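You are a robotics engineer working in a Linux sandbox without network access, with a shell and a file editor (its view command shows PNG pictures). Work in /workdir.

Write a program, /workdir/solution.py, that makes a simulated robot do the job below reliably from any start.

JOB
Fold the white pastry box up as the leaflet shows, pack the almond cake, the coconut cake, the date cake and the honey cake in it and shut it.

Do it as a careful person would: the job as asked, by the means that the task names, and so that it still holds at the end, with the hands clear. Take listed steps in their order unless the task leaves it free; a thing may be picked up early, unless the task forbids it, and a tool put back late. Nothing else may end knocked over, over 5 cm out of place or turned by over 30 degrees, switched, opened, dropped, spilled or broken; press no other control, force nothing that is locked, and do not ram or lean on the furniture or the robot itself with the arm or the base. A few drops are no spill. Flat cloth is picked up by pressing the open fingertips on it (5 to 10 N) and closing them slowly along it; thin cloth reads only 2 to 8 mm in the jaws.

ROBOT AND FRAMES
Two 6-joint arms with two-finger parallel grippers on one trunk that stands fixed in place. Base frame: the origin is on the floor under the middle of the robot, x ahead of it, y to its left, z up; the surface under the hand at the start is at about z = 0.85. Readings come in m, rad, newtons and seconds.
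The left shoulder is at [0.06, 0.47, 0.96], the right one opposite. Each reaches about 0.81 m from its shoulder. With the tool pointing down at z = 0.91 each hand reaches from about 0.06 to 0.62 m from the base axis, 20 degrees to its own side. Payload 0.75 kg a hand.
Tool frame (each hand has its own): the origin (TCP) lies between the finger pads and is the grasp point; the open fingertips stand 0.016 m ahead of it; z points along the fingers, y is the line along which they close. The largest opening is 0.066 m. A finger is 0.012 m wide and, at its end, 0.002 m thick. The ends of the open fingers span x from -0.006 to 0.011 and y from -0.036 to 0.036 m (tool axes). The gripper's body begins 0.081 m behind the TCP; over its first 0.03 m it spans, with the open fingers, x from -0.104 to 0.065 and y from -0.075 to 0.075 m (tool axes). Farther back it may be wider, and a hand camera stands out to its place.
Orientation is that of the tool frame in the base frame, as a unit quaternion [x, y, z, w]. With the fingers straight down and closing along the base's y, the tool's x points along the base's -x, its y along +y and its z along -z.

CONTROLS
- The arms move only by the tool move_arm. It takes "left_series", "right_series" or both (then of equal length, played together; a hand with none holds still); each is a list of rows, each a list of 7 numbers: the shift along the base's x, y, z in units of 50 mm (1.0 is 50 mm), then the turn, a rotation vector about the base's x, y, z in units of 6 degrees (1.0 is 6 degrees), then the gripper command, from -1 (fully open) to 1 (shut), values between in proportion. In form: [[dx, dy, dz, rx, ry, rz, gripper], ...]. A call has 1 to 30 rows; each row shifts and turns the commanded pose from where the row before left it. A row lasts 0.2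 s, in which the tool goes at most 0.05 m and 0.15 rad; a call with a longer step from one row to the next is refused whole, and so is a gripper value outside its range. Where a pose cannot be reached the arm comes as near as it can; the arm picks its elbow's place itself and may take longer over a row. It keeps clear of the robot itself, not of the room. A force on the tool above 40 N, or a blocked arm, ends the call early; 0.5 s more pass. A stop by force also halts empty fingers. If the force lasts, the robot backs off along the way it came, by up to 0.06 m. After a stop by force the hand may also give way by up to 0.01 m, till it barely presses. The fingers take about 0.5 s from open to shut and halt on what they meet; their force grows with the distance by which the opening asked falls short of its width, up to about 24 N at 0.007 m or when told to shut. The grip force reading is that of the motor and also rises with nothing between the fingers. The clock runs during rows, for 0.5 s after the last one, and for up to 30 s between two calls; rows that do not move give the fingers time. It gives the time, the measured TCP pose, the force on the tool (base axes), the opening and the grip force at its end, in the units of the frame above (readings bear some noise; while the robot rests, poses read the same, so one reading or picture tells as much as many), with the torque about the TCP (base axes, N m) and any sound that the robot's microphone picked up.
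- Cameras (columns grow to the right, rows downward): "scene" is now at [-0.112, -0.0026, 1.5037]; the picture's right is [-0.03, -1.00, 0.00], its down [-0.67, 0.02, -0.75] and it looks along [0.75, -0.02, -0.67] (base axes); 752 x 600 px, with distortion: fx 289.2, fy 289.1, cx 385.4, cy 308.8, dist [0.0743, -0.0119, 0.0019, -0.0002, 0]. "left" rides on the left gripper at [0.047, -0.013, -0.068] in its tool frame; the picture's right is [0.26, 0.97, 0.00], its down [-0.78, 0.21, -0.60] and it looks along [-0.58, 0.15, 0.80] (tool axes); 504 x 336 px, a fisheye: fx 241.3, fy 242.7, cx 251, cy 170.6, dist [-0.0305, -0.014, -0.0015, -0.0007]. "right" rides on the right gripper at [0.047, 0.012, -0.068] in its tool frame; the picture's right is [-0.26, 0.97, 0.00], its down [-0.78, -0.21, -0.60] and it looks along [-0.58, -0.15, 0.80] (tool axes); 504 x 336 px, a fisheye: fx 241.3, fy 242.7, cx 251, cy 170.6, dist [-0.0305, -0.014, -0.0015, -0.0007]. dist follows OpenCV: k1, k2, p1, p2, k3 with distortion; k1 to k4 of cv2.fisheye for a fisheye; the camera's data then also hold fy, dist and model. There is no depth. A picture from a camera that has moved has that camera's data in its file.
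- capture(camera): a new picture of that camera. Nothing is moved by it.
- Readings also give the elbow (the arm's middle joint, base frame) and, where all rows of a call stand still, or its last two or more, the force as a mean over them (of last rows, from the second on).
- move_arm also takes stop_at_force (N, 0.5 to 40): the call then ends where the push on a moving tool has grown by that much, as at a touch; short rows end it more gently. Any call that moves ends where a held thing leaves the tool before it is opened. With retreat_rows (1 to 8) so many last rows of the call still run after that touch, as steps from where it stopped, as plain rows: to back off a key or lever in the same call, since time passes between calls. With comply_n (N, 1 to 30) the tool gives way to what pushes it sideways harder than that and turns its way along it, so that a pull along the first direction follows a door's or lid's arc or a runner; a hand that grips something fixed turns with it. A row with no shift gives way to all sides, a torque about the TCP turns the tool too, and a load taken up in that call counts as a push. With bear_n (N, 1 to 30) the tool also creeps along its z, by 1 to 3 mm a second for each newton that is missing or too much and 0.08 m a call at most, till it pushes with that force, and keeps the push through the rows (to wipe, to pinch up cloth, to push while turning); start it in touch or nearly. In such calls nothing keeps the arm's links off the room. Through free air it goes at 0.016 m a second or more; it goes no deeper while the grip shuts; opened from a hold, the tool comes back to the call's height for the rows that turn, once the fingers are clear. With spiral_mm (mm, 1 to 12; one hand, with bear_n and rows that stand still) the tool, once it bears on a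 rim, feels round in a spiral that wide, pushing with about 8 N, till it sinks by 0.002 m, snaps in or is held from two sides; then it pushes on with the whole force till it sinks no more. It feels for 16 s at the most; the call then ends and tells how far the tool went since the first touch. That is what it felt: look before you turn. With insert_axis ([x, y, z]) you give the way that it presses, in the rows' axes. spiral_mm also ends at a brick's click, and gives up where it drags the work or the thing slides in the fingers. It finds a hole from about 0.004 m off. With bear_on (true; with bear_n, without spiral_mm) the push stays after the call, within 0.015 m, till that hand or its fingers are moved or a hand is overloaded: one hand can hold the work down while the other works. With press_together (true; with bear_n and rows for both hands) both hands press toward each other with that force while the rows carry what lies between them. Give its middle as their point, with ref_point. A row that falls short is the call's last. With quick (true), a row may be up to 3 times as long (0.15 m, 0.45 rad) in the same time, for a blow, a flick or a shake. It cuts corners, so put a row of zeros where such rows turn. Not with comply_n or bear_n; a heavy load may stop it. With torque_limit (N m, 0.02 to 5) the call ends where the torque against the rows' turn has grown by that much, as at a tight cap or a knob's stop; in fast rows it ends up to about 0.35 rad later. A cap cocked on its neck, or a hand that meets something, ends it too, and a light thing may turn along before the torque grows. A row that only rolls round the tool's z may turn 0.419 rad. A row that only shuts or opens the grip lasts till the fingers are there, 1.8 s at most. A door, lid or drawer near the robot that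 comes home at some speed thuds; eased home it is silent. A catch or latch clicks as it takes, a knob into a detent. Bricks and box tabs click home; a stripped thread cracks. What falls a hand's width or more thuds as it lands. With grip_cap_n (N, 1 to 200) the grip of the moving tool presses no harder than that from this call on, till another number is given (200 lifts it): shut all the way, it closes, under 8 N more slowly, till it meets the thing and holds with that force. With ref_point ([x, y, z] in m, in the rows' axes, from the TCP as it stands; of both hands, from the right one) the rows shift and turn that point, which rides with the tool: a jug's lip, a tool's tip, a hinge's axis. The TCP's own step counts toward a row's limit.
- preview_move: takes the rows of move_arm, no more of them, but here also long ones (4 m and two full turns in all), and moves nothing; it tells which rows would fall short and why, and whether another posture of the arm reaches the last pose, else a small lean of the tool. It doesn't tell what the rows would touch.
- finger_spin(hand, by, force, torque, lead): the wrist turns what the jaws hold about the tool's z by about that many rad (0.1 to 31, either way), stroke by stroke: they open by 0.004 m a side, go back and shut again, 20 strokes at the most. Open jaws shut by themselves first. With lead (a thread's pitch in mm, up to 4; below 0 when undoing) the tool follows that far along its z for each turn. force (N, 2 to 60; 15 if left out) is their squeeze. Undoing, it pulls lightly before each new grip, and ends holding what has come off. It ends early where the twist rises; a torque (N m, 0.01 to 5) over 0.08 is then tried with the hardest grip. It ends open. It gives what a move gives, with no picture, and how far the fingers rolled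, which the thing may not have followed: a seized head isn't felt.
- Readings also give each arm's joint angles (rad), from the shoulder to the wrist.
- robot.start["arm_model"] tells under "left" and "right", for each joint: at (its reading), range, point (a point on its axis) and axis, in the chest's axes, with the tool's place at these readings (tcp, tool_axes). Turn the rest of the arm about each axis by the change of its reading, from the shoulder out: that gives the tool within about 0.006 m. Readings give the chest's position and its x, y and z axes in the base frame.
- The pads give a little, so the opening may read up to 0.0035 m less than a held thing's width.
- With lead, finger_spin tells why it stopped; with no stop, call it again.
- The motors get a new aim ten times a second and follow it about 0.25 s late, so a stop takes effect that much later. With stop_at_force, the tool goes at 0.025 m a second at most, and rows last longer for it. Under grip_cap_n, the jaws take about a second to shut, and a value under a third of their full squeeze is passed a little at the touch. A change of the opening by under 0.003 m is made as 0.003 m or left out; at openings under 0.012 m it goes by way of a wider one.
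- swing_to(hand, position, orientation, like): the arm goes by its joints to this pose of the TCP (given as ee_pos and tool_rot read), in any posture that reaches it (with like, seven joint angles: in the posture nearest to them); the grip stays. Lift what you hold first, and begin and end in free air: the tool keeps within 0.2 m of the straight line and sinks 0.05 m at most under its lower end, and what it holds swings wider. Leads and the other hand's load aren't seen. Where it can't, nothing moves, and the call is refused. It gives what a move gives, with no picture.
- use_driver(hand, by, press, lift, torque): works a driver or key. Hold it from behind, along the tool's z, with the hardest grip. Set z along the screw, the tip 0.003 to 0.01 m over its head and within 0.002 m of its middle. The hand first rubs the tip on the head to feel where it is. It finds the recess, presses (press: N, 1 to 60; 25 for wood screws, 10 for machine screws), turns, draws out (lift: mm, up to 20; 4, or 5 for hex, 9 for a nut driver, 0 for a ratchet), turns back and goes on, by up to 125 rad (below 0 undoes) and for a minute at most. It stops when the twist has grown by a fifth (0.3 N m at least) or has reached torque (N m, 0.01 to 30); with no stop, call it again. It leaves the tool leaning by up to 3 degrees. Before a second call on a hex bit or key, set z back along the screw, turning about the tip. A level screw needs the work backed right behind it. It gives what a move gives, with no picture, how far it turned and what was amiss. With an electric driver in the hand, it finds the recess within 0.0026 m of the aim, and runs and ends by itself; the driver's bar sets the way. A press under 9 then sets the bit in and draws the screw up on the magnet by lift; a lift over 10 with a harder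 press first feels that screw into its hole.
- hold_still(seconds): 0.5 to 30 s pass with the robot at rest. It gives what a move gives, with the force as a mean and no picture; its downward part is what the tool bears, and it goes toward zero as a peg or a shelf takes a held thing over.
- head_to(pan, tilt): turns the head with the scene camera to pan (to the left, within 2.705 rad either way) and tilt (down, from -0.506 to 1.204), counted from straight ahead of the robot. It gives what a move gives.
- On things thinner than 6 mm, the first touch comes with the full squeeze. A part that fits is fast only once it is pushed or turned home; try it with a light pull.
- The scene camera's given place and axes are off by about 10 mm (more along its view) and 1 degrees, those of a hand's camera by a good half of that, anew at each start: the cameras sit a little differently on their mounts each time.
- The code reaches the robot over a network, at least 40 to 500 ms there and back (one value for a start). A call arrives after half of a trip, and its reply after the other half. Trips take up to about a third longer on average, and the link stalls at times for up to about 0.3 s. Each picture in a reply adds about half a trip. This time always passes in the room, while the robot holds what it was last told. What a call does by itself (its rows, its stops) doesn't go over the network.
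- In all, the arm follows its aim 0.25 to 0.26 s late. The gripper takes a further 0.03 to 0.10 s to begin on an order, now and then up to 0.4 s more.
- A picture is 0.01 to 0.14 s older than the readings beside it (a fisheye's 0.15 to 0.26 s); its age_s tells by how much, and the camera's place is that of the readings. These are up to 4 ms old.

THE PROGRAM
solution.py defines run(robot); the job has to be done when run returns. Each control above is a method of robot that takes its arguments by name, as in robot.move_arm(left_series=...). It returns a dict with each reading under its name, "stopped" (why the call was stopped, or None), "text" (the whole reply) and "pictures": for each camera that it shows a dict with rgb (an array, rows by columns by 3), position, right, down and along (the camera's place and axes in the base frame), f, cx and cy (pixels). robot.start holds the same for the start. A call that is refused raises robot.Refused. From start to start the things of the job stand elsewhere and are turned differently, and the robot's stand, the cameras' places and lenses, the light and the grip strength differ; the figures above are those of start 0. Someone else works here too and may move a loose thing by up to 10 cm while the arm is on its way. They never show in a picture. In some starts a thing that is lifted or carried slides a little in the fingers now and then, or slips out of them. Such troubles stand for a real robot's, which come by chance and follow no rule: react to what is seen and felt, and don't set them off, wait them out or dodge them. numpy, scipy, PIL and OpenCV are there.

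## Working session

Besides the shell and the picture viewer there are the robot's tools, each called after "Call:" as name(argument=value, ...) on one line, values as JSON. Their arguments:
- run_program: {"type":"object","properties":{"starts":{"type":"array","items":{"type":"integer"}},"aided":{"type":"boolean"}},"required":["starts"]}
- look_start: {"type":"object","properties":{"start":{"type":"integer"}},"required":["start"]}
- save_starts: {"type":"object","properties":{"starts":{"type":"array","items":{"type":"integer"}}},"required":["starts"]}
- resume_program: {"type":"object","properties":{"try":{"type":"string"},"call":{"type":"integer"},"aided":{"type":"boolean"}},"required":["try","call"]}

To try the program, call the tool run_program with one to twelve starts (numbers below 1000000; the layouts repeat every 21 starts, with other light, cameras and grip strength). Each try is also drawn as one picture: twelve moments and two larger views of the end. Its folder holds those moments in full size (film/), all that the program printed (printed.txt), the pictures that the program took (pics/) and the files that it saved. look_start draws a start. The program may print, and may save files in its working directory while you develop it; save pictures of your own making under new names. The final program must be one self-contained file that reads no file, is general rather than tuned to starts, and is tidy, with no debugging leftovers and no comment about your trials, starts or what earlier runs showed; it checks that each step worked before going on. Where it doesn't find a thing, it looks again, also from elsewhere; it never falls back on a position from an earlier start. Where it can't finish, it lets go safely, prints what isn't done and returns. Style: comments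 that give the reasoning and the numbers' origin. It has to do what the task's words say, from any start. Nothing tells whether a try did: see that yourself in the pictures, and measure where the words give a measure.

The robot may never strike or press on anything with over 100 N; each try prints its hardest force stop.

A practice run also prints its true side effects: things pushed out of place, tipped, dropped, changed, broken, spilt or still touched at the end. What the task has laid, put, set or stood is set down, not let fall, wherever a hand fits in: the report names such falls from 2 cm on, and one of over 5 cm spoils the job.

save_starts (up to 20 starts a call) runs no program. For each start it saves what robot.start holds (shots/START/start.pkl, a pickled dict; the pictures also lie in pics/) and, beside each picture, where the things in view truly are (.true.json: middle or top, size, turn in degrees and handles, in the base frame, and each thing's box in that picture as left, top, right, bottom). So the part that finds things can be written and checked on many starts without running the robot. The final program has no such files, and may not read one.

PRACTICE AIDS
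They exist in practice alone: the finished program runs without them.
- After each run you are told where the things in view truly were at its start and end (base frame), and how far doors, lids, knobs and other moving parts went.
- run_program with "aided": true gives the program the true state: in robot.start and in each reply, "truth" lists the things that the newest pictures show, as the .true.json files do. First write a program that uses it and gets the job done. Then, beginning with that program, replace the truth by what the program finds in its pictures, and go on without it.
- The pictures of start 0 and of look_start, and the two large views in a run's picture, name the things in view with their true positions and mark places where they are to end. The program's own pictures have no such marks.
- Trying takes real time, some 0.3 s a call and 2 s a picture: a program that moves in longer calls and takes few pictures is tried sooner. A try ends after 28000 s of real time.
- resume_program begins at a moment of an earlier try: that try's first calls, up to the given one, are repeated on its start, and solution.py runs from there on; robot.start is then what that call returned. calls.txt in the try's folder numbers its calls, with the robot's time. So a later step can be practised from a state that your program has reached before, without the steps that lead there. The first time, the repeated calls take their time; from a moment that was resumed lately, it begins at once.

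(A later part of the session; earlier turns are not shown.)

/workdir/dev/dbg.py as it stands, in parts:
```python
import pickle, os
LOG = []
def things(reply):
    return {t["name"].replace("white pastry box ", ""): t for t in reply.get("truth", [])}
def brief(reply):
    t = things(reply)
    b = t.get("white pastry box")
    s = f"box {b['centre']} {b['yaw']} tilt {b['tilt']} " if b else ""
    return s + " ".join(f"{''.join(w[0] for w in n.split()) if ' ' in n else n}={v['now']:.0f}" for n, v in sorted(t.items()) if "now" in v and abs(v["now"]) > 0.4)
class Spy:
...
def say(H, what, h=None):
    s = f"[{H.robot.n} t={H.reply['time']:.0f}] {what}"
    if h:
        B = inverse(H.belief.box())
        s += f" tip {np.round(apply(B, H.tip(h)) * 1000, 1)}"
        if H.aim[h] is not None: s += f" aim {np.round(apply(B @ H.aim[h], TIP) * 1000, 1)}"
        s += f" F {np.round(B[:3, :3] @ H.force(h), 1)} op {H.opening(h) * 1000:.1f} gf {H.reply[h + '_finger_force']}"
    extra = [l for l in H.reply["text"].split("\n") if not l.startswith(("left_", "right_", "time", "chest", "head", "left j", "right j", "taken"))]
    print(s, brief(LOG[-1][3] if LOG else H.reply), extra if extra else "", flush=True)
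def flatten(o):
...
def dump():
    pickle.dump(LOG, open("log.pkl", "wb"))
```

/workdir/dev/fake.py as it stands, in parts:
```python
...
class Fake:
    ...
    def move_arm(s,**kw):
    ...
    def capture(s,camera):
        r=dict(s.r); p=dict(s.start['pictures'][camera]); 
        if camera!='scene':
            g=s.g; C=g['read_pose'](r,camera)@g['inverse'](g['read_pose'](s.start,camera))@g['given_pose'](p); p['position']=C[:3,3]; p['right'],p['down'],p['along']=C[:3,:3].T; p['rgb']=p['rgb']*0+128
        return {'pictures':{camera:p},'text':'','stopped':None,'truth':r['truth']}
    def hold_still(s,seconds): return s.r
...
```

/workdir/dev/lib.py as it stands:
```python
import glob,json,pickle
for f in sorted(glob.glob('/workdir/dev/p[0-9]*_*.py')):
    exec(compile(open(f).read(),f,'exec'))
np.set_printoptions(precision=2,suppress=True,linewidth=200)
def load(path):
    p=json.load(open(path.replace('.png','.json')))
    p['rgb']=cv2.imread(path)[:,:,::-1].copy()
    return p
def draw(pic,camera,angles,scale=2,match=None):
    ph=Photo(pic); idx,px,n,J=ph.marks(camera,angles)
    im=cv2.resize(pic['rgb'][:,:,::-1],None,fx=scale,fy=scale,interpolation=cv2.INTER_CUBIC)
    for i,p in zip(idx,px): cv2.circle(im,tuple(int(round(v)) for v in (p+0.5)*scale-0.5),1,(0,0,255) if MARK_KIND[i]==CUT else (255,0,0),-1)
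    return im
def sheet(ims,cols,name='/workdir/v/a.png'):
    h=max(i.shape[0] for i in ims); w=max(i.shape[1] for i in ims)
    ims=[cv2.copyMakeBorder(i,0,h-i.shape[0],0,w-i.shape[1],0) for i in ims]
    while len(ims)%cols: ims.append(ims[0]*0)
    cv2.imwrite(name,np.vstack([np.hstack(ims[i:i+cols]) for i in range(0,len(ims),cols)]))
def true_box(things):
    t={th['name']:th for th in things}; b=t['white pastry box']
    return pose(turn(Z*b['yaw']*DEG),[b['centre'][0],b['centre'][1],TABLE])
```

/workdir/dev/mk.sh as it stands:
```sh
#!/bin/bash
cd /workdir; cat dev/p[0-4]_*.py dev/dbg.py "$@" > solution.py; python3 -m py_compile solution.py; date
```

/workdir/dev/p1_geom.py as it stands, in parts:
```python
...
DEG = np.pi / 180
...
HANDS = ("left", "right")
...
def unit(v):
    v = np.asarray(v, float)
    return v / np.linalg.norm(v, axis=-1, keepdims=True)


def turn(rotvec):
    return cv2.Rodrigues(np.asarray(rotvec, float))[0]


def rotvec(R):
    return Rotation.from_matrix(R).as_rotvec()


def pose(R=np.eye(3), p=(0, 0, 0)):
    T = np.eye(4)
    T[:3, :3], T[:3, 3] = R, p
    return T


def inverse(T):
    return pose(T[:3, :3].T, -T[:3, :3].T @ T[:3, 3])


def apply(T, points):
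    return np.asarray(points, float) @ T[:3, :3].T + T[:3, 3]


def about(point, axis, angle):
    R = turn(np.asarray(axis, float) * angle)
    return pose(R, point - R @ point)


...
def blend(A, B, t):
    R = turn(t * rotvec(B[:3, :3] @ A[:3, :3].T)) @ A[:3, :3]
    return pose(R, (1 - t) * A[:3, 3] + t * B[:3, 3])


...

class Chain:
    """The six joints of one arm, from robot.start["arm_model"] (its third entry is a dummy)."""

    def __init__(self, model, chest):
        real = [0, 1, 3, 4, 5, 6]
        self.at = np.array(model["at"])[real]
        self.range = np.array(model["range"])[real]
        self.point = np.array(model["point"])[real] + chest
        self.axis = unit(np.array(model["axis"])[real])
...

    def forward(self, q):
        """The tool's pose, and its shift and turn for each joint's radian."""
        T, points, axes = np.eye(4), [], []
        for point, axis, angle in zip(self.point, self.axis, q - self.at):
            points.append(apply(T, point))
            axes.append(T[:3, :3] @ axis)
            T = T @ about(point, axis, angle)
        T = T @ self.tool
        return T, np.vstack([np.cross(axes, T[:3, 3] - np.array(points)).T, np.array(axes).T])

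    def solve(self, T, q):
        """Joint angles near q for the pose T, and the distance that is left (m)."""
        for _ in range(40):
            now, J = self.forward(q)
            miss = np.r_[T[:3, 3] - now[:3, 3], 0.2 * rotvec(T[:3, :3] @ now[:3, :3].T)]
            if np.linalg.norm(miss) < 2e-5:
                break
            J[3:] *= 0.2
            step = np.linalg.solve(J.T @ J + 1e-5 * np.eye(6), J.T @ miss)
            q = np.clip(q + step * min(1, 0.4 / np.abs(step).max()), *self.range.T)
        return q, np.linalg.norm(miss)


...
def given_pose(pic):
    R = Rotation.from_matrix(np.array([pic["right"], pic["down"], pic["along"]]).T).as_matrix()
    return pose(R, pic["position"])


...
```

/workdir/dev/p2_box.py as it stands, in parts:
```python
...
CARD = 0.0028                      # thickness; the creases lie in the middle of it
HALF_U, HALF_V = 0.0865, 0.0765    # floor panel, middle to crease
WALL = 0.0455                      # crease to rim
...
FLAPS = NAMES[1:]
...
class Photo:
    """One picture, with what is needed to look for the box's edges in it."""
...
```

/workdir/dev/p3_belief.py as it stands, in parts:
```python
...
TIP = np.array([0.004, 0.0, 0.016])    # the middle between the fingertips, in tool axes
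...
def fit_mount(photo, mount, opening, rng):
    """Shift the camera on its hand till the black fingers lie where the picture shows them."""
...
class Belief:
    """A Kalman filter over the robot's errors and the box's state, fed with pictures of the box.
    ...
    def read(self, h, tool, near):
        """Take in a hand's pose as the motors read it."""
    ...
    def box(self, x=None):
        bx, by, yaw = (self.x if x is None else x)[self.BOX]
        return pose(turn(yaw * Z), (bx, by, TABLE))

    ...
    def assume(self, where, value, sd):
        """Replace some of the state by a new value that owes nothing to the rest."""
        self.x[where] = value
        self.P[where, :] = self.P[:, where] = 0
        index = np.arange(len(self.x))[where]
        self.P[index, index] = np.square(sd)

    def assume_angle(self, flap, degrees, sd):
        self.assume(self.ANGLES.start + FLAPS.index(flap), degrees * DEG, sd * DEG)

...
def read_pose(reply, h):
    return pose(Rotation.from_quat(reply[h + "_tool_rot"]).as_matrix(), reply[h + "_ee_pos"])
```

Call:
run_program(starts=[0,5], aided=true)

```text
start 0: the program ran to its end; ended at 122 s after 51 calls; force stops 0; side effects: none; picture: runs/008_start0/film.png
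truly, at the start (base frame, m): white pastry box middle [0.41, 0.189, 0.851], turned -94.0 degrees; almond cake middle [0.371, -0.217, 0.864], turned -14.0 degrees; white pastry box inside top [0.412, 0.189, 0.853], turned -94.0 degrees; coconut cake middle [0.443, -0.173, 0.864], turned -104.0 degrees; date cake middle [0.327, -0.145, 0.863], turned -104.0 degrees; honey cake middle [0.399, -0.101, 0.863], turned -14.0 degrees; white pastry box right front ear middle [0.301, 0.088, 0.851], turned to -0.0 degrees (shut 90.0, open 0.0); cake salver middle [0.385, -0.159, 0.853], turned -59.0 degrees; white pastry box wall top middle [0.285, 0.198, 0.851], turned to -0.0 degrees (shut 90.0, open 0.0); white pastry box inner wall middle [0.26, 0.2, 0.851], turned to -0.0 degrees (shut 90.0, open 0.0); white pastry box front wall middle [0.311, 0.196, 0.851], turned to -0.0 degrees (shut 90.0, open 0.0); white pastry box right side middle [0.402, 0.08, 0.851], turned to 0.0 degrees (shut 90.0, open 0.0); white pastry box left front ear middle [0.316, 0.305, 0.851], turned to -0.0 degrees (shut 90.0, open 0.0); white pastry box right back ear middle [0.5, 0.073, 0.851], turned to 0.0 degrees (shut 90.0, open 0.0); white pastry box left side middle [0.418, 0.298, 0.851], turned to 0.0 degrees (shut 90.0, open 0.0); white pastry box back wall middle [0.509, 0.182, 0.851], turned to -0.0 degrees (shut 90.0, open 0.0)
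truly, at the end (base frame, m): white pastry box middle [0.41, 0.189, 0.851], turned -94.0 degrees; almond cake middle [0.371, -0.217, 0.864], turned -14.0 degrees; white pastry box inside top [0.412, 0.189, 0.853], turned -94.0 degrees; coconut cake middle [0.443, -0.173, 0.864], turned -104.0 degrees; date cake middle [0.327, -0.145, 0.863], turned -104.0 degrees; honey cake middle [0.399, -0.101, 0.863], turned -14.0 degrees; white pastry box left front ear middle [0.316, 0.305, 0.851], turned to -0.0 degrees (shut 90.0, open 0.0); white pastry box left side middle [0.418, 0.298, 0.851], turned to 0.0 degrees (shut 90.0, open 0.0); white pastry box front wall middle [0.311, 0.196, 0.851], turned to -0.0 degrees (shut 90.0, open 0.0); white pastry box wall top middle [0.285, 0.198, 0.851], turned to -0.0 degrees (shut 90.0, open 0.0); white pastry box inner wall middle [0.26, 0.2, 0.851], turned to -0.0 degrees (shut 90.0, open 0.0); white pastry box left back ear middle [0.516, 0.291, 0.851], turned to 0.0 degrees (shut 90.0, open 0.0); cake salver middle [0.385, -0.159, 0.853], turned -59.0 degrees; white pastry box back wall middle [0.509, 0.182, 0.851], turned to -0.0 degrees (shut 90.0, open 0.0); white pastry box right front ear middle [0.301, 0.088, 0.851], turned to -0.0 degrees (shut 90.0, open 0.0); white pastry box right side middle [0.402, 0.08, 0.851], turned to 0.0 degrees (shut 90.0, open 0.0)
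truly, parts that move: white pastry box right front ear turns from 90 (shut) to 0 (open) degrees: -0 at the start, -0 to -0 on the way, -0 at the end; white pastry box wall top turns from 90 (shut) to 0 (open) degrees: -0 at the start, -0 to -0 on the way, -0 at the end; white pastry box inner wall turns from 90 (shut) to 0 (open) degrees: -0 at the start, -0 to -0 on the way, -0 at the end; white pastry box front wall turns from 90 (shut) to 0 (open) degrees: -0 at the start, -0 to -0 on the way, -0 at the end; white pastry box right side turns from 90 (shut) to 0 (open) degrees: 0 at the start, 0 to 0 on the way, 0 at the end; white pastry box left front ear turns from 90 (shut) to 0 (open) degrees: -0 at the start, -0 to -0 on the way, -0 at the end; white pastry box right back ear turns from 90 (shut) to 0 (open) degrees: 0 at the start, 0 to 0 on the way, 0 at the end; white pastry box left side turns from 90 (shut) to 0 (open) degrees: 0 at the start, 0 to 0 on the way, 0 at the end
real 1798370378.159617
every row is in reach {'stopped': None, 'every row is in reach': ''}
real 1798370661.9135253

start 5: the program ran to its end; ended at 118 s after 51 calls; force stops 0; side effects: none; picture: runs/008_start5/film.png
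truly, at the start (base frame, m): white pastry box middle [0.388, 0.184, 0.851], turned -86.0 degrees; almond cake middle [0.419, -0.177, 0.864], turned 136.0 degrees; white pastry box inside top [0.39, 0.185, 0.853], turned -86.0 degrees; coconut cake middle [0.335, -0.179, 0.864], turned 46.0 degrees; date cake middle [0.42, -0.261, 0.863], turned 46.0 degrees; honey cake middle [0.336, -0.263, 0.863], turned 136.0 degrees; white pastry box right front ear middle [0.294, 0.069, 0.851], turned to -0.0 degrees (shut 90.0, open 0.0); white pastry box wall top middle [0.264, 0.176, 0.851], turned to -0.0 degrees (shut 90.0, open 0.0); white pastry box front wall middle [0.289, 0.178, 0.851], turned to -0.0 degrees (shut 90.0, open 0.0); white pastry box inner wall middle [0.238, 0.174, 0.851], turned to -0.0 degrees (shut 90.0, open 0.0); white pastry box right side middle [0.396, 0.076, 0.851], turned to 0.0 degrees (shut 90.0, open 0.0); cake salver middle [0.377, -0.22, 0.853], turned 91.0 degrees; white pastry box left front ear middle [0.279, 0.286, 0.851], turned to -0.0 degrees (shut 90.0, open 0.0); white pastry box right back ear middle [0.494, 0.083, 0.851], turned to 0.0 degrees (shut 90.0, open 0.0); white pastry box left side middle [0.381, 0.293, 0.851], turned to 0.0 degrees (shut 90.0, open 0.0); white pastry box back wall middle [0.487, 0.191, 0.851], turned to -0.0 degrees (shut 90.0, open 0.0)
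truly, at the end (base frame, m): white pastry box middle [0.388, 0.184, 0.851], turned -86.0 degrees; almond cake middle [0.419, -0.177, 0.864], turned 136.0 degrees; white pastry box inside top [0.39, 0.185, 0.853], turned -86.0 degrees; coconut cake middle [0.335, -0.179, 0.864], turned 46.0 degrees; date cake middle [0.42, -0.261, 0.863], turned 46.0 degrees; honey cake middle [0.336, -0.263, 0.863], turned 136.0 degrees; white pastry box front wall middle [0.289, 0.178, 0.851], turned to -0.0 degrees (shut 90.0, open 0.0); white pastry box wall top middle [0.264, 0.176, 0.851], turned to -0.0 degrees (shut 90.0, open 0.0); white pastry box left front ear middle [0.279, 0.286, 0.851], turned to -0.0 degrees (shut 90.0, open 0.0); cake salver middle [0.377, -0.22, 0.853], turned 91.0 degrees; white pastry box inner wall middle [0.238, 0.174, 0.851], turned to -0.0 degrees (shut 90.0, open 0.0); white pastry box left side middle [0.381, 0.293, 0.851], turned to 0.0 degrees (shut 90.0, open 0.0); white pastry box right front ear middle [0.294, 0.069, 0.851], turned to -0.0 degrees (shut 90.0, open 0.0); white pastry box right side middle [0.396, 0.076, 0.851], turned to 0.0 degrees (shut 90.0, open 0.0); white pastry box back wall middle [0.487, 0.191, 0.851], turned to -0.0 degrees (shut 90.0, open 0.0); white pastry box left back ear middle [0.479, 0.3, 0.851], turned to 0.0 degrees (shut 90.0, open 0.0)
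truly, parts that move: white pastry box right front ear turns from 90 (shut) to 0 (open) degrees: -0 at the start, -0 to -0 on the way, -0 at the end; white pastry box wall top turns from 90 (shut) to 0 (open) degrees: -0 at the start, -0 to -0 on the way, -0 at the end; white pastry box front wall turns from 90 (shut) to 0 (open) degrees: -0 at the start, -0 to -0 on the way, -0 at the end; white pastry box inner wall turns from 90 (shut) to 0 (open) degrees: -0 at the start, -0 to -0 on the way, -0 at the end; white pastry box right side turns from 90 (shut) to 0 (open) degrees: 0 at the start, 0 to 0 on the way, 0 at the end; white pastry box left front ear turns from 90 (shut) to 0 (open) degrees: -0 at the start, -0 to -0 on the way, -0 at the end; white pastry box right back ear turns from 90 (shut) to 0 (open) degrees: 0 at the start, 0 to 0 on the way, 0 at the end; white pastry box left side turns from 90 (shut) to 0 (open) degrees: 0 at the start, 0 to 0 on the way, 0 at the end
real 1798370378.052741
every row is in reach {'stopped': None, 'every row is in reach': ''}
real 1798370646.1825054
```

```bash
cd /workdir; ls runs; cat runs/008*/printed.txt runs/009*/printed.txt; tail -n 1 runs/00[89]*/calls.txt
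```

```text
003_start0
004_start0
005_start0
006_start0
007_start0
008_start0
008_start5
real 1798370378.159617
every row is in reach {'stopped': None, 'every row is in reach': ''}
real 1798370661.9135253
real 1798370378.052741
every row is in reach {'stopped': None, 'every row is in reach': ''}
real 1798370646.1825054
==> runs/008_start0/calls.txt <==
51 121.7 s move_arm

==> runs/008_start5/calls.txt <==
51 118.3 s move_armcat: 'runs/009*/printed.txt': No such file or directory
```

```bash
cd /workdir; cat > dev/fr2.py <<'EOF'
exec(open('/workdir/dev/lib.py').read())
from scipy.optimize import least_squares
def grav(ch,q):
    # regressors: moment about each joint of unit masses at elbow, wrist, and tool-axis first moments
    T,pts,axs=np.eye(4),[],[]
    for point,axis,a in zip(ch.point,ch.axis,q-ch.at):
        pts.append(apply(T,point)); axs.append(T[:3,:3]@axis); T=T@about(point,axis,a)
    T=T@ch.tool; wrist=T[:3,3]-0.2*T[:3,2]
    return np.array(pts),np.array(axs),T,wrist
seqs=[]
for run in ['008_start0','008_start5']:
    LOG=pickle.load(open(f'/workdir/runs/{run}/log.pkl','rb')); start=pickle.load(open(f'/workdir/runs/{run}/start.pkl','rb'))
    for h in HANDS:
        ch=Chain(start['arm_model'][h],np.array(start['chest position']))
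        T=read_pose(start,h); T[:3,:3]=np.diag([-1.,1,-1]); qc=ch.solve(T,ch.at)[0]; rec=[]; hist=[qc]
        for n,name,kw,r in LOG:
            if name not in('move_arm','hold_still'): continue
            qn=ch.solve(read_pose(r,h),np.array(r[h+'_joint angles'])[[0,1,3,4,5,6]])[0]
            for row in kw.get(h+'_series',[]):
                T=pose(turn(np.array(row[3:6])*6*DEG)@T[:3,:3],T[:3,3]+np.array(row[:3])*.05)
                qc=ch.solve(T,qc)[0]; hist.append(qc)
            rec.append(dict(n=n,name=name,rows=len(kw.get(h+'_series',[])),T=T.copy(),qc=qc,qn=qn,hist=np.array(hist[-40:]),F=np.r_[r[h+'_ft_force'],r[h+'_moment']]))
        seqs.append((run,h,ch,start,rec))
pickle.dump([(a,b,s,r) for a,b,c,s,r in seqs],open('/tmp/seqs.pkl','wb'))
run,h,ch,start,rec=seqs[0]
print(ch.point, ch.axis)
for r in rec[:30]:
    print(r['n'],r['name'][0],r['rows'],np.round((r['hist'][-1]-r['hist'][-2])/DEG,1),np.round((r['qc']-r['qn'])/DEG,2),np.round(ch.forward(r['qn'])[1].T@r['F'],2))
EOF
python3 dev/fr2.py
```

```text
[[0.06 0.47 0.91]
 [0.06 0.47 0.96]
 [0.12 0.36 1.24]
 [0.22 0.18 1.25]
 [0.27 0.1  1.26]
 [0.27 0.1  1.15]] [[ 0.    0.   -1.  ]
 [ 0.87  0.5   0.  ]
 [ 0.87  0.5   0.  ]
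 [-0.5   0.87 -0.06]
 [ 0.87  0.5  -0.  ]
 [ 0.01 -0.02  1.  ]]
2 m 16 [ 0.4  0.4  0.4  0.6  0.6 -0.6] [ 0.44  0.78  1.52  0.68 -1.4  -1.62] [ 0.08 -0.17 -0.34  0.13  0.2   0.06]
3 h 0 [ 0.4  0.4  0.4  0.6  0.6 -0.6] [ 0.31  0.6   1.54  0.75 -1.39 -1.57] [-0.03 -0.2  -0.68  0.27  0.03  0.04]
4 m 15 [-0.3  0.4 -0.4 -0.5 -0.6 -0.7] [ 0.02  1.03 -0.05  3.85 -0.78 -3.95] [ 0.34  0.31  1.57 -0.3   0.48 -0.01]
5 m 1 [ 0.4  0.5  0.5 -0.9  0.8 -0.6] [ 0.29  1.03  0.48  3.63 -0.78 -3.82] [ 0.03 -0.53 -0.06  0.03  0.14  0.02]
6 m 1 [ 0.4  0.5  0.5 -0.9  0.8 -0.6] [ 0.38  1.47  0.61  3.5  -0.68 -4.05] [-0.5  -0.5  -1.03  0.28 -0.36  0.09]
7 m 1 [ 0.4  0.5  0.5 -0.9  0.8 -0.6] [ 0.13  1.67  0.65  3.52 -0.62 -4.42] [-0.34 -0.82 -1.33  0.34 -0.21  0.08]
8 m 16 [-0.3 -0.4 -0.4 -0.5 -0.6  0.5] [-0.37  0.24  0.31  0.62 -2.8  -0.43] [ 0.31  1.46  1.87 -0.06  0.58 -0.02]
9 m 16 [ 0.3  0.4  0.4 -0.6 -0.6  0.6] [ 0.18  1.26  0.68  2.64 -0.99 -2.89] [-0.53 -0.71 -0.95  0.11 -0.28 -0.04]
10 h 0 [ 0.3  0.4  0.4 -0.6 -0.6  0.6] [ 0.16  1.23  0.7   2.84 -1.04 -3.  ] [-0.22 -0.87 -1.03  0.15 -0.11 -0.04]
11 m 9 [-0.3  0.4  0.4  0.6  0.6  0.6] [-0.59  1.48  1.35  1.49 -2.33 -1.54] [ 0.13 -0.5  -1.36  0.25 -0.5  -0.09]
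12 m 11 [-0.3 -0.4  0.4 -0.6  0.6 -0.6] [-0.3  -0.73  1.3  -0.56 -1.82  0.53] [ 0.83  0.09 -1.9   0.07 -1.45  0.  ]
13 m 11 [ 0.3 -0.4  0.4 -0.6 -0.6 -0.6] [-0.08 -0.66  1.1  -0.68 -1.76  0.57] [ 0.44  0.05 -1.81 -0.11 -1.15  0.04]
14 h 0 [ 0.3 -0.4  0.4 -0.6 -0.6 -0.6] [-0.15 -0.62  0.99 -0.5  -1.7   0.5 ] [ 0.2   0.1  -1.77 -0.23 -1.14  0.04]
15 m 13 [-0.3 -0.4  0.4 -0.6 -0.6 -0.6] [-0.53 -0.61  0.48 -0.18 -1.48 -0.35] [ 0.04 -0.05 -2.05  0.14 -1.39  0.03]
16 m 1 [-0.4 -0.5 -0.5 -0.7 -0.8  0.7] [-0.55 -0.75  0.02  0.08 -1.65 -0.08] [-0.02  0.84  0.27 -0.03 -0.21 -0.07]
17 m 1 [-0.4 -0.5 -0.5 -0.7 -0.8  0.7] [-0.55 -0.63 -0.28 -0.01 -1.77 -0.07] [ 0.32  1.51  1.44  0.12  0.28 -0.06]
18 m 1 [-0.4 -0.5 -0.5 -0.7 -0.8  0.7] [-0.53 -0.6  -0.31 -0.2  -1.83 -0.02] [ 0.32  0.8   0.79  0.13  0.21 -0.03]
19 m 10 [ 0.3 -0.4 -0.4 -0.5 -0.6 -0.7] [-0.18 -0.79  0.33 -0.94 -2.36  0.65] [-0.34  1.61  1.61  0.2   0.5   0.06]
20 m 14 [ 0.3  0.4 -0.4 -0.6  0.6 -0.6] [-0.1   0.43  0.07 -0.98 -1.56  0.8 ] [-1.    0.25  1.74  0.4   1.04  0.13]
21 h 0 [ 0.3  0.4 -0.4 -0.6  0.6 -0.6] [-0.09  0.48  0.07 -0.95 -1.39  0.92] [-0.59 -0.09  0.97  0.2   0.72  0.08]
22 m 14 [-0.3  0.4 -0.4  0.5  0.6  0.7] [-0.92  0.74  0.04  0.14 -1.91 -0.05] [-0.11  0.49  2.18 -0.01  1.06 -0.03]
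23 m 16 [-0.3 -0.4  0.4  0.7 -0.6  0.5] [-0.55 -0.15  0.66  0.95 -1.75 -1.02] [-0.21 -0.35 -2.21  0.15 -1.1  -0.01]
24 m 10 [-0.3 -0.4  0.4  0.6 -0.6 -0.6] [-0.68  1.67  1.34  3.45 -2.66 -4.55] [-0.09 -0.34 -1.22  0.27 -0.34  0.01]
25 h 0 [-0.3 -0.4  0.4  0.6 -0.6 -0.6] [-0.72  1.72  1.24  3.43 -2.55 -4.7 ] [-0.14 -0.04 -0.9   0.17 -0.35  0.01]
26 m 10 [ 0.3  0.4  0.4 -0.6 -0.6  0.6] [ 0.06  0.45  0.67 -0.15 -1.67 -0.16] [-0.07 -0.73 -0.4   0.05  0.07 -0.01]
27 m 1 [-0.4 -0.5  0.5  0.7  0.7  0.8] [-0.4  -0.14  0.51  0.27 -1.15 -0.06] [-0.01 -0.24 -1.39  0.06 -0.91 -0.07]
28 m 1 [-0.4 -0.5  0.5  0.7  0.7  0.8] [-0.75 -0.73  0.8   0.36 -1.34 -0.21] [-0.41 -0.11 -1.6  -0.12 -1.17 -0.09]
29 m 1 [-0.4 -0.5  0.5  0.7  0.7  0.8] [-0.53 -1.09  0.85  0.24 -1.49 -0.22] [-0.45  0.2  -2.04 -0.04 -1.66 -0.06]
30 m 14 [ 0.3  0.4 -0.4  0.6  0.6 -0.6] [-0.38  1.41 -0.16  1.7  -1.4  -2.77] [ 0.31  0.6   2.   -0.4   0.81  0.04]
31 m 10 [ 0.3  0.4  0.4  0.6 -0.6  0.6] [ 0.25  1.43  1.04 -0.2  -2.74  0.69] [-0.11 -0.63 -0.91 -0.19 -0.17 -0.07]
```

```bash
cd /workdir; cat > dev/fr3.py <<'EOF'
exec(open('/workdir/dev/lib.py').read())
np.set_printoptions(precision=3)
seqs=pickle.load(open('/tmp/seqs.pkl','rb'))
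def geo(ch,q):
    T,pts,axs=np.eye(4),[],[]
    for point,axis,a in zip(ch.point,ch.axis,q-ch.at):
        pts.append(apply(T,point)); axs.append(T[:3,:3]@axis); T=T@about(point,axis,a)
    return np.array(pts),np.array(axs),T@ch.tool
rows=[];ys=[];meta=[]
NP=12+6+6*6
for si,(run,h,start,rec) in enumerate(seqs):
    ch=Chain(start['arm_model'][h],np.array(start['chest position']))
    for r in rec:
        if r['name']!='move_arm' or r['rows']<3: continue
        pts,axs,T=geo(ch,r['qn']); J=ch.forward(r['qc'])[1]; Ji=np.linalg.inv(J)
        d=np.sign(r['hist'][-1]-r['hist'][-2])
        wrist=pts[4]
        for j in range(6):
            x=np.zeros(NP); x[3*si:3*si+3]=-Ji[j,:3]*1e-3/DEG
            x[12+j]=d[j]
            m=lambda v: np.cross(axs[j],v)[2]
            x[18+6*j:24+6*j]=[m(pts[2]-pts[1]) if j==1 else 0, m(wrist-pts[2]) if j in(1,2) else 0, m(T[:3,2]) if j>0 else 0, m(T[:3,0]) if j>0 else 0, m(T[:3,1]) if j>0 else 0,0]
            rows.append(x); ys.append((r['qc']-r['qn'])[j]/DEG); meta.append((si,j,(J.T@r['F'])[j],d[j]))
A=np.array(rows);y=np.array(ys);meta=np.array(meta)
c=np.linalg.solve(A.T@A+1e-6*np.eye(NP),A.T@y); res=y-A@c
print('offsets',c[:12].reshape(4,3)); print('fric',c[12:18]); print(c[18:].reshape(6,6))
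for j in range(6):
    print(j,'rms',res[meta[:,1]==j].std(),[ (np.round(res[(meta[:,1]==j)&(meta[:,0]==s)].mean(),2),np.round((res*meta[:,3])[(meta[:,1]==j)&(meta[:,0]==s)].mean(),2)) for s in range(4)])
EOF
python3 dev/fr3.py | sed 's/np.float64//g'
```

```text
offsets [[-1.739 -0.473  9.262]
 [ 0.06  -0.137  6.077]
 [-0.357  1.407  7.947]
 [ 0.255  0.131  6.565]]
fric [0.298 0.469 0.454 0.191 0.168 0.31 ]
[[ 0.     0.     0.     0.     0.     0.   ]
 [ 2.267  2.115  0.096  0.031  0.021  0.   ]
 [ 0.     1.24   0.103 -0.026 -0.032  0.   ]
 [ 0.     0.     0.477  0.021  0.074  0.   ]
 [ 0.     0.     0.275 -0.136  0.069  0.   ]
 [ 0.     0.    38.306 -0.127 -0.176  0.   ]]
0 rms 0.18439345317787154 [((-0.04), (-0.07)), ((-0.1), (0.06)), ((-0.08), (-0.04)), ((-0.01), (0.05))]
1 rms 0.23786762109153142 [((-0.01), (-0.01)), ((0.04), (0.01)), ((0.02), (0.0)), ((-0.04), (-0.0))]
2 rms 0.1936844957088926 [((0.02), (0.01)), ((-0.01), (-0.02)), ((-0.01), (0.03)), ((-0.01), (-0.02))]
3 rms 0.2778945749955757 [((-0.01), (0.03)), ((-0.02), (0.04)), ((-0.04), (-0.0)), ((-0.01), (-0.07))]
4 rms 0.2341967499788865 [((-0.11), (0.02)), ((-0.06), (-0.05)), ((-0.04), (0.04)), ((-0.0), (-0.02))]
5 rms 0.37645785701829076 [((0.16), (-0.0)), ((0.02), (-0.01)), ((0.2), (-0.06)), ((0.16), (0.08))]
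```

```bash
cd /workdir; cat >> dev/fr3.py <<'EOF'
sag=(A[:,18:]@c[18:])
for j in range(6):
    m=meta[:,1]==j; d=meta[m,3]; r=res[m]
    B=np.c_[d,d*np.abs(sag[m]),np.ones(m.sum()),meta[m,2]]
    k=np.linalg.lstsq(B[:,:3],r,rcond=None)[0]; k2=np.linalg.lstsq(B[:,2:],(y-A[:,:12]@c[:12]-sag)[m],rcond=None)[0]
    print(j,k,(r-B[:,:3]@k).std(),'tau fit',k2,((y-A[:,:12]@c[:12]-sag)[m]-B[:,2:]@k2).std(), 'pct',np.percentile(r*d,[2,10,50,90,98]))
import matplotlib; matplotlib.use('Agg')
EOF
python3 dev/fr3.py 2>&1| tail -9
```

```text
2 [ 0.005 -0.013 -0.001] 0.19368396477675817 tau fit [ 0.028 -0.305] 0.2540602586679057 pct [-0.35  -0.26  -0.     0.268  0.379]
3 [-0.079  0.534 -0.023] 0.2729975055667846 tau fit [-0.017 -0.385] 0.32406116093464266 pct [-0.617 -0.323  0.002  0.325  0.584]
4 [ 0.099 -0.89  -0.074] 0.22643776824879835 tau fit [-0.07  -0.023] 0.28426301558372663 pct [-0.465 -0.284  0.004  0.247  0.502]
5 [-0.103  1.127  0.141] 0.3722458322894855 tau fit [ 0.153 -3.244] 0.41618712604717356 pct [-0.731 -0.535  0.031  0.456  0.712]
Traceback (most recent call last):
  File "/workdir/dev/fr3.py", line 35, in <module>
    import matplotlib; matplotlib.use('Agg')
    ^^^^^^^^^^^^^^^^^
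ModuleNotFoundError: No module named 'matplotlib'
```

```bash
cd /workdir; sed -i '/matplotlib/d' dev/fr3.py; cat >> dev/fr3.py <<'EOF'
R=res.reshape(-1,6); print(np.corrcoef(R.T))
k=0; out=[]
for si,(run,h,start,rec) in enumerate(seqs):
    ch=Chain(start['arm_model'][h],np.array(start['chest position']))
    for r in rec:
        if r['name']!='move_arm' or r['rows']<3: continue
        J=ch.forward(r['qc'])[1]; out.append(np.r_[J[:3]@R[k]*DEG*1000,J[3:]@R[k],r['qn']]); k+=1
out=np.array(out); print(out[:,:6].std(0))
# periodic in own angle?
for j in range(6):
    for s in range(4):
        m=slice(26*s,26*s+26); q=out[m,6+j]; r=R[m,j]; d=meta[:,3].reshape(-1,6)[m,j]; best=(9,0)
        for w in np.arange(1,200,.25):
            B=np.c_[np.sin(w*q),np.cos(w*q),np.ones(26)]; e=(r-B@np.linalg.lstsq(B,r,rcond=None)[0]).std(); best=min(best,(e,w))
        print(f'({r.std():.2f} {best[0]:.2f} {best[1]})',end=' ')
    print()
EOF
python3 dev/fr3.py 2>&1| tail -14
```

```text
5 [-0.103  1.127  0.141] 0.3722458322894855 tau fit [ 0.153 -3.244] 0.41618712604717356 pct [-0.731 -0.535  0.031  0.456  0.712]
[[ 1.    -0.148  0.139 -0.574 -0.214  0.707]
 [-0.148  1.    -0.458  0.006  0.019 -0.236]
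 [ 0.139 -0.458  1.     0.019 -0.568  0.07 ]
 [-0.574  0.006  0.019  1.    -0.085 -0.762]
 [-0.214  0.019 -0.568 -0.085  1.    -0.03 ]
 [ 0.707 -0.236  0.07  -0.762 -0.03   1.   ]]
[0.813 0.803 1.074 0.22  0.17  0.235]
(0.24 0.20 129.0) (0.14 0.11 119.75) (0.13 0.10 167.0) (0.19 0.13 135.75) 
(0.31 0.26 5.75) (0.19 0.17 1.0) (0.21 0.18 180.0) (0.21 0.16 148.25) 
(0.20 0.16 83.25) (0.20 0.15 44.0) (0.22 0.18 136.5) (0.15 0.12 101.25) 
(0.28 0.24 160.25) (0.24 0.20 79.75) (0.31 0.27 86.75) (0.28 0.24 52.5) 
(0.27 0.21 142.75) (0.23 0.20 78.0) (0.18 0.14 109.5) (0.23 0.18 155.0) 
(0.46 0.35 126.5) (0.30 0.24 79.5) (0.33 0.27 89.5) (0.36 0.27 27.75) 
```

```bash
cd /workdir; cat > dev/fr4.py <<'EOF'
exec(open('/workdir/dev/lib.py').read())
np.set_printoptions(precision=3)
seqs=pickle.load(open('/tmp/seqs.pkl','rb'))
def geo(ch,q):
    T,pts,axs=np.eye(4),[],[]
    for point,axis,a in zip(ch.point,ch.axis,q-ch.at):
        pts.append(apply(T,point)); axs.append(T[:3,:3]@axis); T=T@about(point,axis,a)
    return np.array(pts),np.array(axs),T@ch.tool
use={1:[0,1,2],2:[1,2],3:[2,3],4:[2,3],5:[3]}
cols=[(j,k) for j in use for k in use[j]]
As=[];ys=[]
W=np.diag([1000]*3+[1/DEG*4]*3)
for si,(run,h,start,rec) in enumerate(seqs):
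    ch=Chain(start['arm_model'][h],np.array(start['chest position']))
    for r in rec:
        if r['name']!='move_arm' or r['rows']<3: continue
        pts,axs,T=geo(ch,r['qn']); J=ch.forward(r['qn'])[1]
        d=np.sign(r['hist'][-1]-r['hist'][-2]); V=[pts[2]-pts[1],pts[4]-pts[2],T[:3,2],T[:3,0]]
        A=np.zeros((6,24+6+len(cols))); A[:,6*si:6*si+6]=-np.linalg.inv(W); A[:,24:30]=J*d*DEG
        for i,(j,k) in enumerate(cols): A[:,30+i]=J[:,j]*np.cross(axs[j],V[k])[2]*DEG
        y=np.r_[r['T'][:3,3]-T[:3,3],rotvec(r['T'][:3,:3]@T[:3,:3].T)]
        As.append(W@A); ys.append(W@y)
A=np.vstack(As);y=np.hstack(ys); P=np.zeros(A.shape[1]); P[:24]=[0,0,0,3,3,3]*4
c=np.linalg.solve(A.T@A+np.diag(P),A.T@y); res=(y-A@c).reshape(-1,6)
print(c[:24].reshape(4,6)); print(c[24:30]); print(list(zip(cols,np.round(c[30:],3).tolist()))); print(res.std(0))
print(np.sqrt(np.diag(np.linalg.inv(A.T@A+np.diag(P))))[24:]*.8)
EOF
python3 dev/fr4.py
```

```text
[[-2.056 -0.778 10.31   0.004 -0.109 -0.577]
 [-0.11   0.282  7.087  0.06  -0.252  0.291]
 [-0.736  0.776  8.726 -0.078 -0.086 -0.957]
 [ 0.413  0.358  7.157 -0.013 -0.056  0.565]]
[0.327 0.492 0.475 0.155 0.123 0.29 ]
[((1, 0), 2.738), ((1, 1), 2.097), ((1, 2), 0.263), ((2, 1), 1.799), ((2, 2), -0.042), ((3, 2), 0.531), ((3, 3), 0.051), ((4, 2), 0.416), ((4, 3), 0.027), ((5, 3), -0.128)]
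[0.782 0.7   0.995 0.778 0.692 0.6  ]
[0.011 0.012 0.009 0.017 0.016 0.021 0.206 0.196 0.071 0.177 0.065 0.067 0.036 0.081 0.04  0.067]
```

```bash
cd /workdir; python3 - <<'EOF'
s=open('dev/p1_geom.py').read()
old=s[s.index("    def forward(self, q):"):s.index("    def solve(self, T, q):")]
new='''    def links(self, q):
        """The tool's pose, and a point on each joint's axis and that axis."""
        T, points, axes = np.eye(4), [], []
        for point, axis, angle in zip(self.point, self.axis, q - self.at):
            points.append(apply(T, point))
            axes.append(T[:3, :3] @ axis)
            T = T @ about(point, axis, angle)
        return T @ self.tool, np.array(points), np.array(axes)

    def forward(self, q):
        """The tool's pose, and its shift and turn for each joint's radian."""
        T, points, axes = self.links(q)
        return T, np.vstack([np.cross(axes, T[:3, 3] - points).T, axes.T])

    def sag(self, q):
        """By how much each joint hangs behind its command under the arm's weight."""
        T, points, axes = self.links(q)
        levers = np.array([points[2] - points[1], points[4] - points[2], T[:3, 2]])
        return (SAG * np.cross(axes[:, None], levers)[..., 2]).sum(1)

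'''
s=s.replace(old,new)
s=s.replace('''class Chain:''','''# Measured over free moves, to 1 mm at the tool: each joint's lag from friction, and its sag for
# the level reach of upper arm (per m), forearm (per m) and hand (per unit of its axis).
FRICTION = np.array([0.33, 0.49, 0.47, 0.16, 0.12, 0.29]) * DEG
SAG = np.array([[0, 0, 0], [2.7, 2.1, 0.26], [0, 1.8, 0], [0, 0, 0.53], [0, 0, 0.42], [0, 0, 0]]) * DEG
STIFFNESS = np.array([80, 400, 350, 80, 80, 15.0])    # N m per rad, roughly


class Chain:''')
open('dev/p1_geom.py','w').write(s)
EOF
cat > dev/p4_motion.py <<'EOF'


# ---------------------------------------------------------------- moving the hands

OPEN = 0.066


class Trouble(Exception):
    """A step cannot be done or did not work."""


def hand_at(tip, z, y):
    """The tool pose with the fingertips' middle at `tip`, fingers along z, closing along about y."""
    z = unit(z)
    x = unit(np.cross(y, z))
    R = np.array([x, np.cross(z, x), z]).T
    return pose(R, np.asarray(tip, float) - R @ TIP)


def difference(A, B):
    """The shift and turn that lead from pose B to pose A."""
    return np.r_[A[:3, 3] - B[:3, 3], rotvec(A[:3, :3] @ B[:3, :3].T)]


class Step:
    """One row: a true pose of the tool, the jaws' opening, and the force to press with there."""

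    def __init__(self, T, gap=None, push=(0, 0, 0)):
        self.T, self.gap, self.push = T, gap, np.array(push, float)


class Arm:
    """Turns true poses into rows, with a lead that makes up for sag and friction."""

    def __init__(self, h, belief):
        self.h, self.belief, self.chain = h, belief, belief.chain[h]
        self.gap, self.way = OPEN, np.zeros(6)
        self.rebase(0.002)
        q = belief.q[h]
        self.sent = self.chain.forward(q + self.chain.sag(q))[0]

    def rebase(self, doubt):
        """After a stop the robot commands about the pose that it measures."""
        self.sent = self.chain.forward(self.belief.q[self.h])[0]
        self.doubt, self.last = doubt, None

    def joints(self, poses):
        """True joint angles along the poses, followed on from the present posture."""
        q, out = self.belief.q[self.h] + self.belief.error(self.h), []
        for T in poses:
            q, left = self.chain.solve(T, q)
            if left > 0.002:
                raise Trouble(f"the {self.h} hand does not reach {np.round(T[:3, 3], 3)}")
            out.append(q)
        return out

    def line(self, goals, stride, swing):
        """Steps on straight lines through the goals, one for each row."""
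        steps, last = [], self.last or Step(self.belief.tool(self.h), self.gap)
        for goal in goals:
            goal = goal if isinstance(goal, Step) else Step(goal)
            goal = Step(goal.T, last.gap if goal.gap is None else goal.gap, goal.push)
            d = difference(goal.T, last.T)
            n = max(1, int(np.ceil(max(np.linalg.norm(d[:3]) / stride, np.linalg.norm(d[3:]) / swing) - 1e-6)))
            steps += [Step(blend(last.T, goal.T, t), goal.gap, last.push + t * (goal.push - last.push))
                      for t in np.arange(1, n + 1) / n]
            last = goal
        return steps

    def rows(self, steps):
        rows, error = [], self.belief.error(self.h)
        reached = self.belief.q[self.h] if self.last is None else self.wanted
        for step, q in zip(steps, self.joints([step.T for step in steps])):
            q = q - error
            q = q + self.chain.forward(q)[1][:3].T @ step.push / STIFFNESS
            self.way = np.clip(self.way + (q - reached) / (0.1 * DEG), -1, 1)
            reached = q
            goal = self.chain.forward(q + self.chain.sag(q) + FRICTION * self.way)[0]
            d = difference(goal, self.sent)
            n = int(max(np.linalg.norm(d[:3]) / 0.049, np.linalg.norm(d[3:]) / 0.147)) + 1
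            rows += [np.r_[d[:3] / 0.05 / n, d[3:] / (6 * DEG) / n, 1 - 2 * step.gap / OPEN].tolist()] * n
            self.sent = goal
        self.last, self.wanted, self.gap = steps[-1], reached, steps[-1].gap
        return rows

    def learn(self):
        """In free air, what the hand misses by beyond its scatter of 1 mm is an error in `sent`."""
        miss = difference(self.chain.forward(self.belief.q[self.h])[0], self.chain.forward(self.wanted)[0])
        variance = self.doubt**2 + 0.0004**2
        gain = variance / (variance + 0.001**2)
        self.sent = pose(turn(gain * miss[3:]) @ self.sent[:3, :3], self.sent[:3, 3] + gain * miss[:3])
        self.doubt = np.sqrt((1 - gain) * variance)
        return miss


class Hands:
    """Moves the hands to true poses (as the belief has them) and takes the pictures."""

    def __init__(self, robot):
        self.robot = robot
        self.belief = Belief(robot.start)
        self.note(robot.start)
        self.arm = {h: Arm(h, self.belief) for h in HANDS}

    def note(self, reply):
        self.reply = reply
        for h in HANDS:
            self.belief.read(h, read_pose(reply, h), np.array(reply[h + "_joint angles"])[[0, 1, 3, 4, 5, 6]])
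        return reply

    def tool(self, h):
        return self.belief.tool(h)

    def tip(self, h):
        return apply(self.tool(h), TIP)

    def aim(self, h):
        return self.tool(h) if self.arm[h].last is None else self.arm[h].last.T

    def force(self, h):
        return np.array(self.reply.get(h + "_mean force", self.reply[h + "_ft_force"]))

    def opening(self, h):
        return self.reply[h + "_opening"]

    def photo(self, name):
        pic = self.robot.capture(camera=name)["pictures"][name]
        if name in HANDS:    # the hand may have crept since its last reading
            self.belief.read(name, given_pose(pic) @ inverse(self.belief.given_mount[name]), self.belief.q[name])
        return Photo(pic)

    def move(self, goals, stride=0.038, swing=0.12, rest=0, free=True, **options):
        """Go through the goals ({hand: poses or steps}). Gives the reason of a stop, or None."""
        steps = {h: self.arm[h].line(goals[h], stride, swing) for h in goals}
        for h in steps:
            self.arm[h].joints([step.T for step in steps[h]])
        series = {h: self.arm[h].rows(steps[h]) for h in steps}
        n = max(map(len, series.values())) + rest
        for h in series:
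            series[h] += [[0.0] * 6 + series[h][-1][6:]] * (n - len(series[h]))
        for i in range(0, n, 30):
            reply = self.note(self.robot.move_arm(**{h + "_series": series[h][i:i + 30] for h in series}, **options))
            if reply["stopped"]:
                break
        self.missed = {}
        for h in series:
            if reply["stopped"] or "bear_n" in options:
                self.arm[h].rebase(0.01)
            elif free and not steps[h][-1].push.any():
                self.missed[h] = self.arm[h].learn()
        return reply["stopped"]

    def go(self, h, *goals, **options):
        return self.move({h: goals}, **options)
EOF
python3 - <<'EOF'
s=open('/workdir/dev/dbg.py').read()
s=s.replace('''        if H.aim[h] is not None: s += f" aim {np.round(apply(B @ H.aim[h], TIP) * 1000, 1)}"
''','''        s += f" off {np.round((apply(B, H.tip(h)) - apply(B @ H.aim(h), TIP)) * 1000, 1)}"
''')
s=s.replace('''    print(s, brief(LOG[-1][3] if LOG else H.reply), extra if extra else "", flush=True)''','''    print(s, brief(LOG[-1][3] if LOG else H.reply), extra if extra else "", flush=True, file=OUT)''')
s=s.replace("LOG = []\n","LOG = []\nOUT = open('out.txt', 'w')\n")
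s=s.replace('''f"box {b['centre']} {b['yaw']} tilt {b['tilt']} "''','''f"box {round(b['centre'][0] * 1000)},{round(b['centre'][1] * 1000)},{b['yaw']:.0f}" + (f" tilt {b['tilt']} " if b['tilt'] else " ")''')
s+='''def note(*a): print(*a, file=OUT, flush=True)
def start_number():
    return int(os.environ.get("START") or os.getcwd().split("start")[-1].split("_")[0])
def run(robot):
    robot = Spy(robot)
    pickle.dump({k: v for k, v in robot.start.items() if k != "pictures"}, open("start.pkl", "wb"))
    try: work(robot)
    finally: dump()
'''
s=s.replace('''    pickle.dump(LOG, open("log.pkl", "wb"))''','''    pickle.dump([(n, a, k, {x: y for x, y in r.items() if x != "pictures"}) for n, a, k, r in LOG], open("log.pkl", "wb"))''')
open('/workdir/dev/dbg.py','w').write(s)
EOF
cat > dev/x3.py <<'EOF'

def tilted(u, v):
    return unit([np.tan(u * DEG), np.tan(v * DEG), -1])

def see(H, name, tag=""):
    ph = H.photo(name); b = H.belief
    if name != "scene" and name not in b.mount:
        b.mount[name], w = fit_mount(ph, b.given_mount[name], H.opening(name), b.rng)
    m = b.see(name, ph)
    say(H, f"see {name} {tag} match {m:.2f} est {np.round(b.x[b.BOX] * (1000, 1000, 1 / DEG), 1)} ")

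def cheat(H):
    b = H.belief; t = things(LOG[-1][3]); x = t.get("white pastry box")
    if x: b.assume(b.BOX, [x["centre"][0], x["centre"][1], x["yaw"] * DEG], [0.0005, 0.0005, 0.005])
    for n, v in t.items():
        n = {"front wall": "front", "wall top": "top", "inner wall": "inner", "back wall": "back"}.get(n, n.replace("lid wing", "wing"))
        if n in FLAPS: b.assume_angle(n, v["now"], 0.7)

def work(robot):
    H = Hands(robot); b = H.belief; variant = start_number() // 21
    t = things(robot.start)["white pastry box"]
    b.assume(b.BOX, [t["centre"][0], t["centre"][1], t["yaw"] * DEG], [0.001, 0.001, 0.005])
    def at(u, v, w, z, y): return b.box() @ hand_at((u, v, w), z, y)
    def F(*f): return b.box()[:3, :3] @ np.array(f, float)
    b.see("scene", Photo(robot.start["pictures"]["scene"]))
    H.move({"left": [at(-0.05, -0.04, 0.14, tilted(0, 0), -X)], "right": [at(0.2, -0.05, 0.12, tilted(-20, 0), Y - X)]}); say(H, "a", "left"); say(H, "a", "right"); see(H, "left"); see(H, "right")
    H.move({"left": [at(-0.11, -0.03, 0.05, tilted(0, 0), -X)], "right": [at(0.1, -0.02, 0.07, tilted(-45, 15), Y)]}); say(H, "a", "left"); say(H, "a", "right"); see(H, "left"); see(H, "right")
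    L = "left"
    def pad(u, w, tilt, gap, v=0):
        """outer pad's tip at u, w; fingers lean toward +u by tilt"""
        z = tilted(tilt, 0); y = hand_at((0, 0, 0), z, -X)[:3, 1]
        return at(*(np.array([u, v, w]) - y * gap / 2), z, -X)
    def edge(a, r=WALL): return -HALF_U - r * np.cos(a * DEG), CARD / 2 + r * np.sin(a * DEG)
    def hold(u=0.0, v=0.0):
        T = at(u, v, 0.005, tilted(-48, 15), Y)
        H.go("right", Step(pose(p=0.02 * Z) @ T, 0.0)); say(H, "over", "right")
        H.go("right", T, Step(T, push=(0, 0, -8)), stride=0.01); say(H, "hold", "right")
    if variant in (0, 1):
        T = at(-0.108, 0, 0.0014, tilted(2.8, 0), -X)
        H.go(L, pose(p=0.008 * Z) @ T); say(H, "over", L); see(H, L)
        T = at(-0.108, 0, 0.0014, tilted(2.8, 0), -X)
        H.go(L, T, Step(T, push=(0, 0, -7)), stride=0.004, rest=2); say(H, "down", L)
        H.go(L, Step(T, 0.049, (0, 0, -7)), rest=3); say(H, "pinch", L); H.photo(L)
        T = inverse(b.box()) @ T; pivot = apply(T, TIP + (0, -0.025, 0))
        for a, gap in ((4, .049), (8, .049), (14, .046), (22, .046), (30, .046), (40, .043), (50, .043)):
            goal = b.box() @ about(pivot, Y, a * DEG) @ T
            if variant == 0:
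                H.go(L, Step(goal, gap, (0, 0, -6)), swing=0.04)
            else:
                H.go(L, Step(goal, gap), swing=0.04, bear_n=6, bear_on=True)
            say(H, f"lean {a}", L)
            if a in (14, 40): H.photo("right")
        H.go(L, Step(H.aim(L), OPEN), rest=3, free=False); say(H, "opened", L)
        H.go(L, pose(p=0.07 * Z) @ H.aim(L)); say(H, "free", L); cheat(H)
        H.go(L, pad(-0.15, 0.07, 30, 0.04)); say(H, "free", L)
        hold(0.02)
        H.go(L, Step(pad(-0.15, 0.006, 30, 0.04), 0.04)); say(H, "beside", L)
    if variant in (2, 3):
        tilt, gap, force = (15, 0.03, 3.0) if variant == 2 else (7, 0.04, 5.0)
        H.go(L, Step(pad(-0.140, 0.012, tilt, gap), gap)); say(H, "over", L)
        hold(0.0); see(H, L)
        T = pad(-0.138, 0.0005, tilt, gap)
        H.go(L, T, Step(T, push=(0, 0, -3)), stride=0.004, rest=2); say(H, "down", L)
        T = pad(-0.132, 0.0005, tilt, gap)
        H.go(L, Step(T, push=(0, 0, -3)), Step(T, push=F(force, 0, -2)), stride=0.003, rest=2); say(H, "in", L); H.photo(L)
        for a in (3, 6, 10, 15, 22, 30):
            u, w = edge(a)
            H.go(L, Step(pad(u, w - 0.001, tilt + max(0, a - 6), gap), push=F(force * (1 if a < 20 else 0.5), 0, 0)), stride=0.002, swing=0.05); say(H, f"arc {a}", L)
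            if a in (10, 30): H.photo(L)
    if variant == 4:
        T = at(0, 0.0, 0.0028, tilted(0, 0), -X)
        H.go("right", at(0.2, -0.05, 0.12, tilted(-20, 0), Y))
        H.go(L, pose(p=0.01 * Z) @ T); H.go(L, T, Step(T, push=(0, 0, -7)), stride=0.004, rest=2); say(H, "down", L)
        H.go(L, Step(pose(p=(-0.055, -0.04, 0)) @ T, push=(0, 0, -7)), stride=0.01, rest=2); say(H, "dragged", L)
        H.go(L, pose(p=0.03 * Z) @ H.aim(L)); cheat(H); H.photo("scene")
        H.go(L, at(0, -0.19, 0.06, tilted(0, 0), -X)); see(H, L); H.go("right", at(0.1, -0.06, 0.07, tilted(-45, 15), Y)); see(H, "right")
        hold(0.0, 0.0)
        z = tilted(0, 25)
        def front(v, w): return at(0, v, w, z, -X)
        H.go(L, Step(front(-0.19, 0.02), 0.0)); H.go(L, front(-0.182, -0.012), stride=0.01); say(H, "below", L); H.photo("right")
        H.go(L, front(-0.168, -0.012), front(-0.166, 0.01), stride=0.004, free=False); say(H, "lift", L); H.photo("right")
        for top in (25, 45, 70, 90, 110):
            H.go(L, *[front(-HALF_V - r * np.cos(a * DEG) - 0.006, r * np.sin(a * DEG)) for a in range(15, top + 1, 10) for r in [max(0.036, 0.085 - 0.002 * (a - 15))]], stride=0.015, free=False); say(H, f"front {top}", L)
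            H.go(L, front(-0.14, 0.012), stride=0.015, free=False); say(H, "released", L)
        H.note(robot.hold_still(seconds=5)); say(H, "later"); H.photo("right")
        H.move({L: [front(-0.2, 0.03), front(-0.2, 0.12)], "right": [pose(p=0.08 * Z) @ H.aim("right")]}); H.photo("scene"); say(H, "end")
        return
    for top in (45, 60, 90, 110, 130):
        H.go(L, *[pad(*edge(a, 0.034), 35, H.arm[L].gap) for a in range(30, top + 1, 10)], pad(*edge(top, 0.034), 35, H.arm[L].gap), stride=0.012, free=False); say(H, f"arc {top}", L)
        if top == 110: H.photo(L)
        H.go(L, pad(*edge(max(20, top - 60), 0.034), 35, H.arm[L].gap), stride=0.015, free=False); say(H, "released", L)
    H.note(robot.hold_still(seconds=5)); say(H, "later"); H.photo(L)
    H.move({L: [pose(p=(0, 0.05, 0.0)) @ H.aim(L), pose(p=(0, 0.05, 0.08)) @ H.aim(L)], "right": [pose(p=0.08 * Z) @ H.aim("right")]}); H.photo("scene"); say(H, "end")
EOF
dev/mk.sh dev/x3.py; for k in 0 21 42 63 84; do START=$k python3 dev/fake.py 0 && tail -n 1 /tmp/out.txt; done
```

```text
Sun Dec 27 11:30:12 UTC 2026
[41 t=50] end box 410,189,-94  ['']
[41 t=50] end box 410,189,-94  ['']
[36 t=41] end box 410,189,-94  ['']
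[36 t=41] end box 410,189,-94  ['']
[37 t=48] end box 410,189,-94  ['']
```

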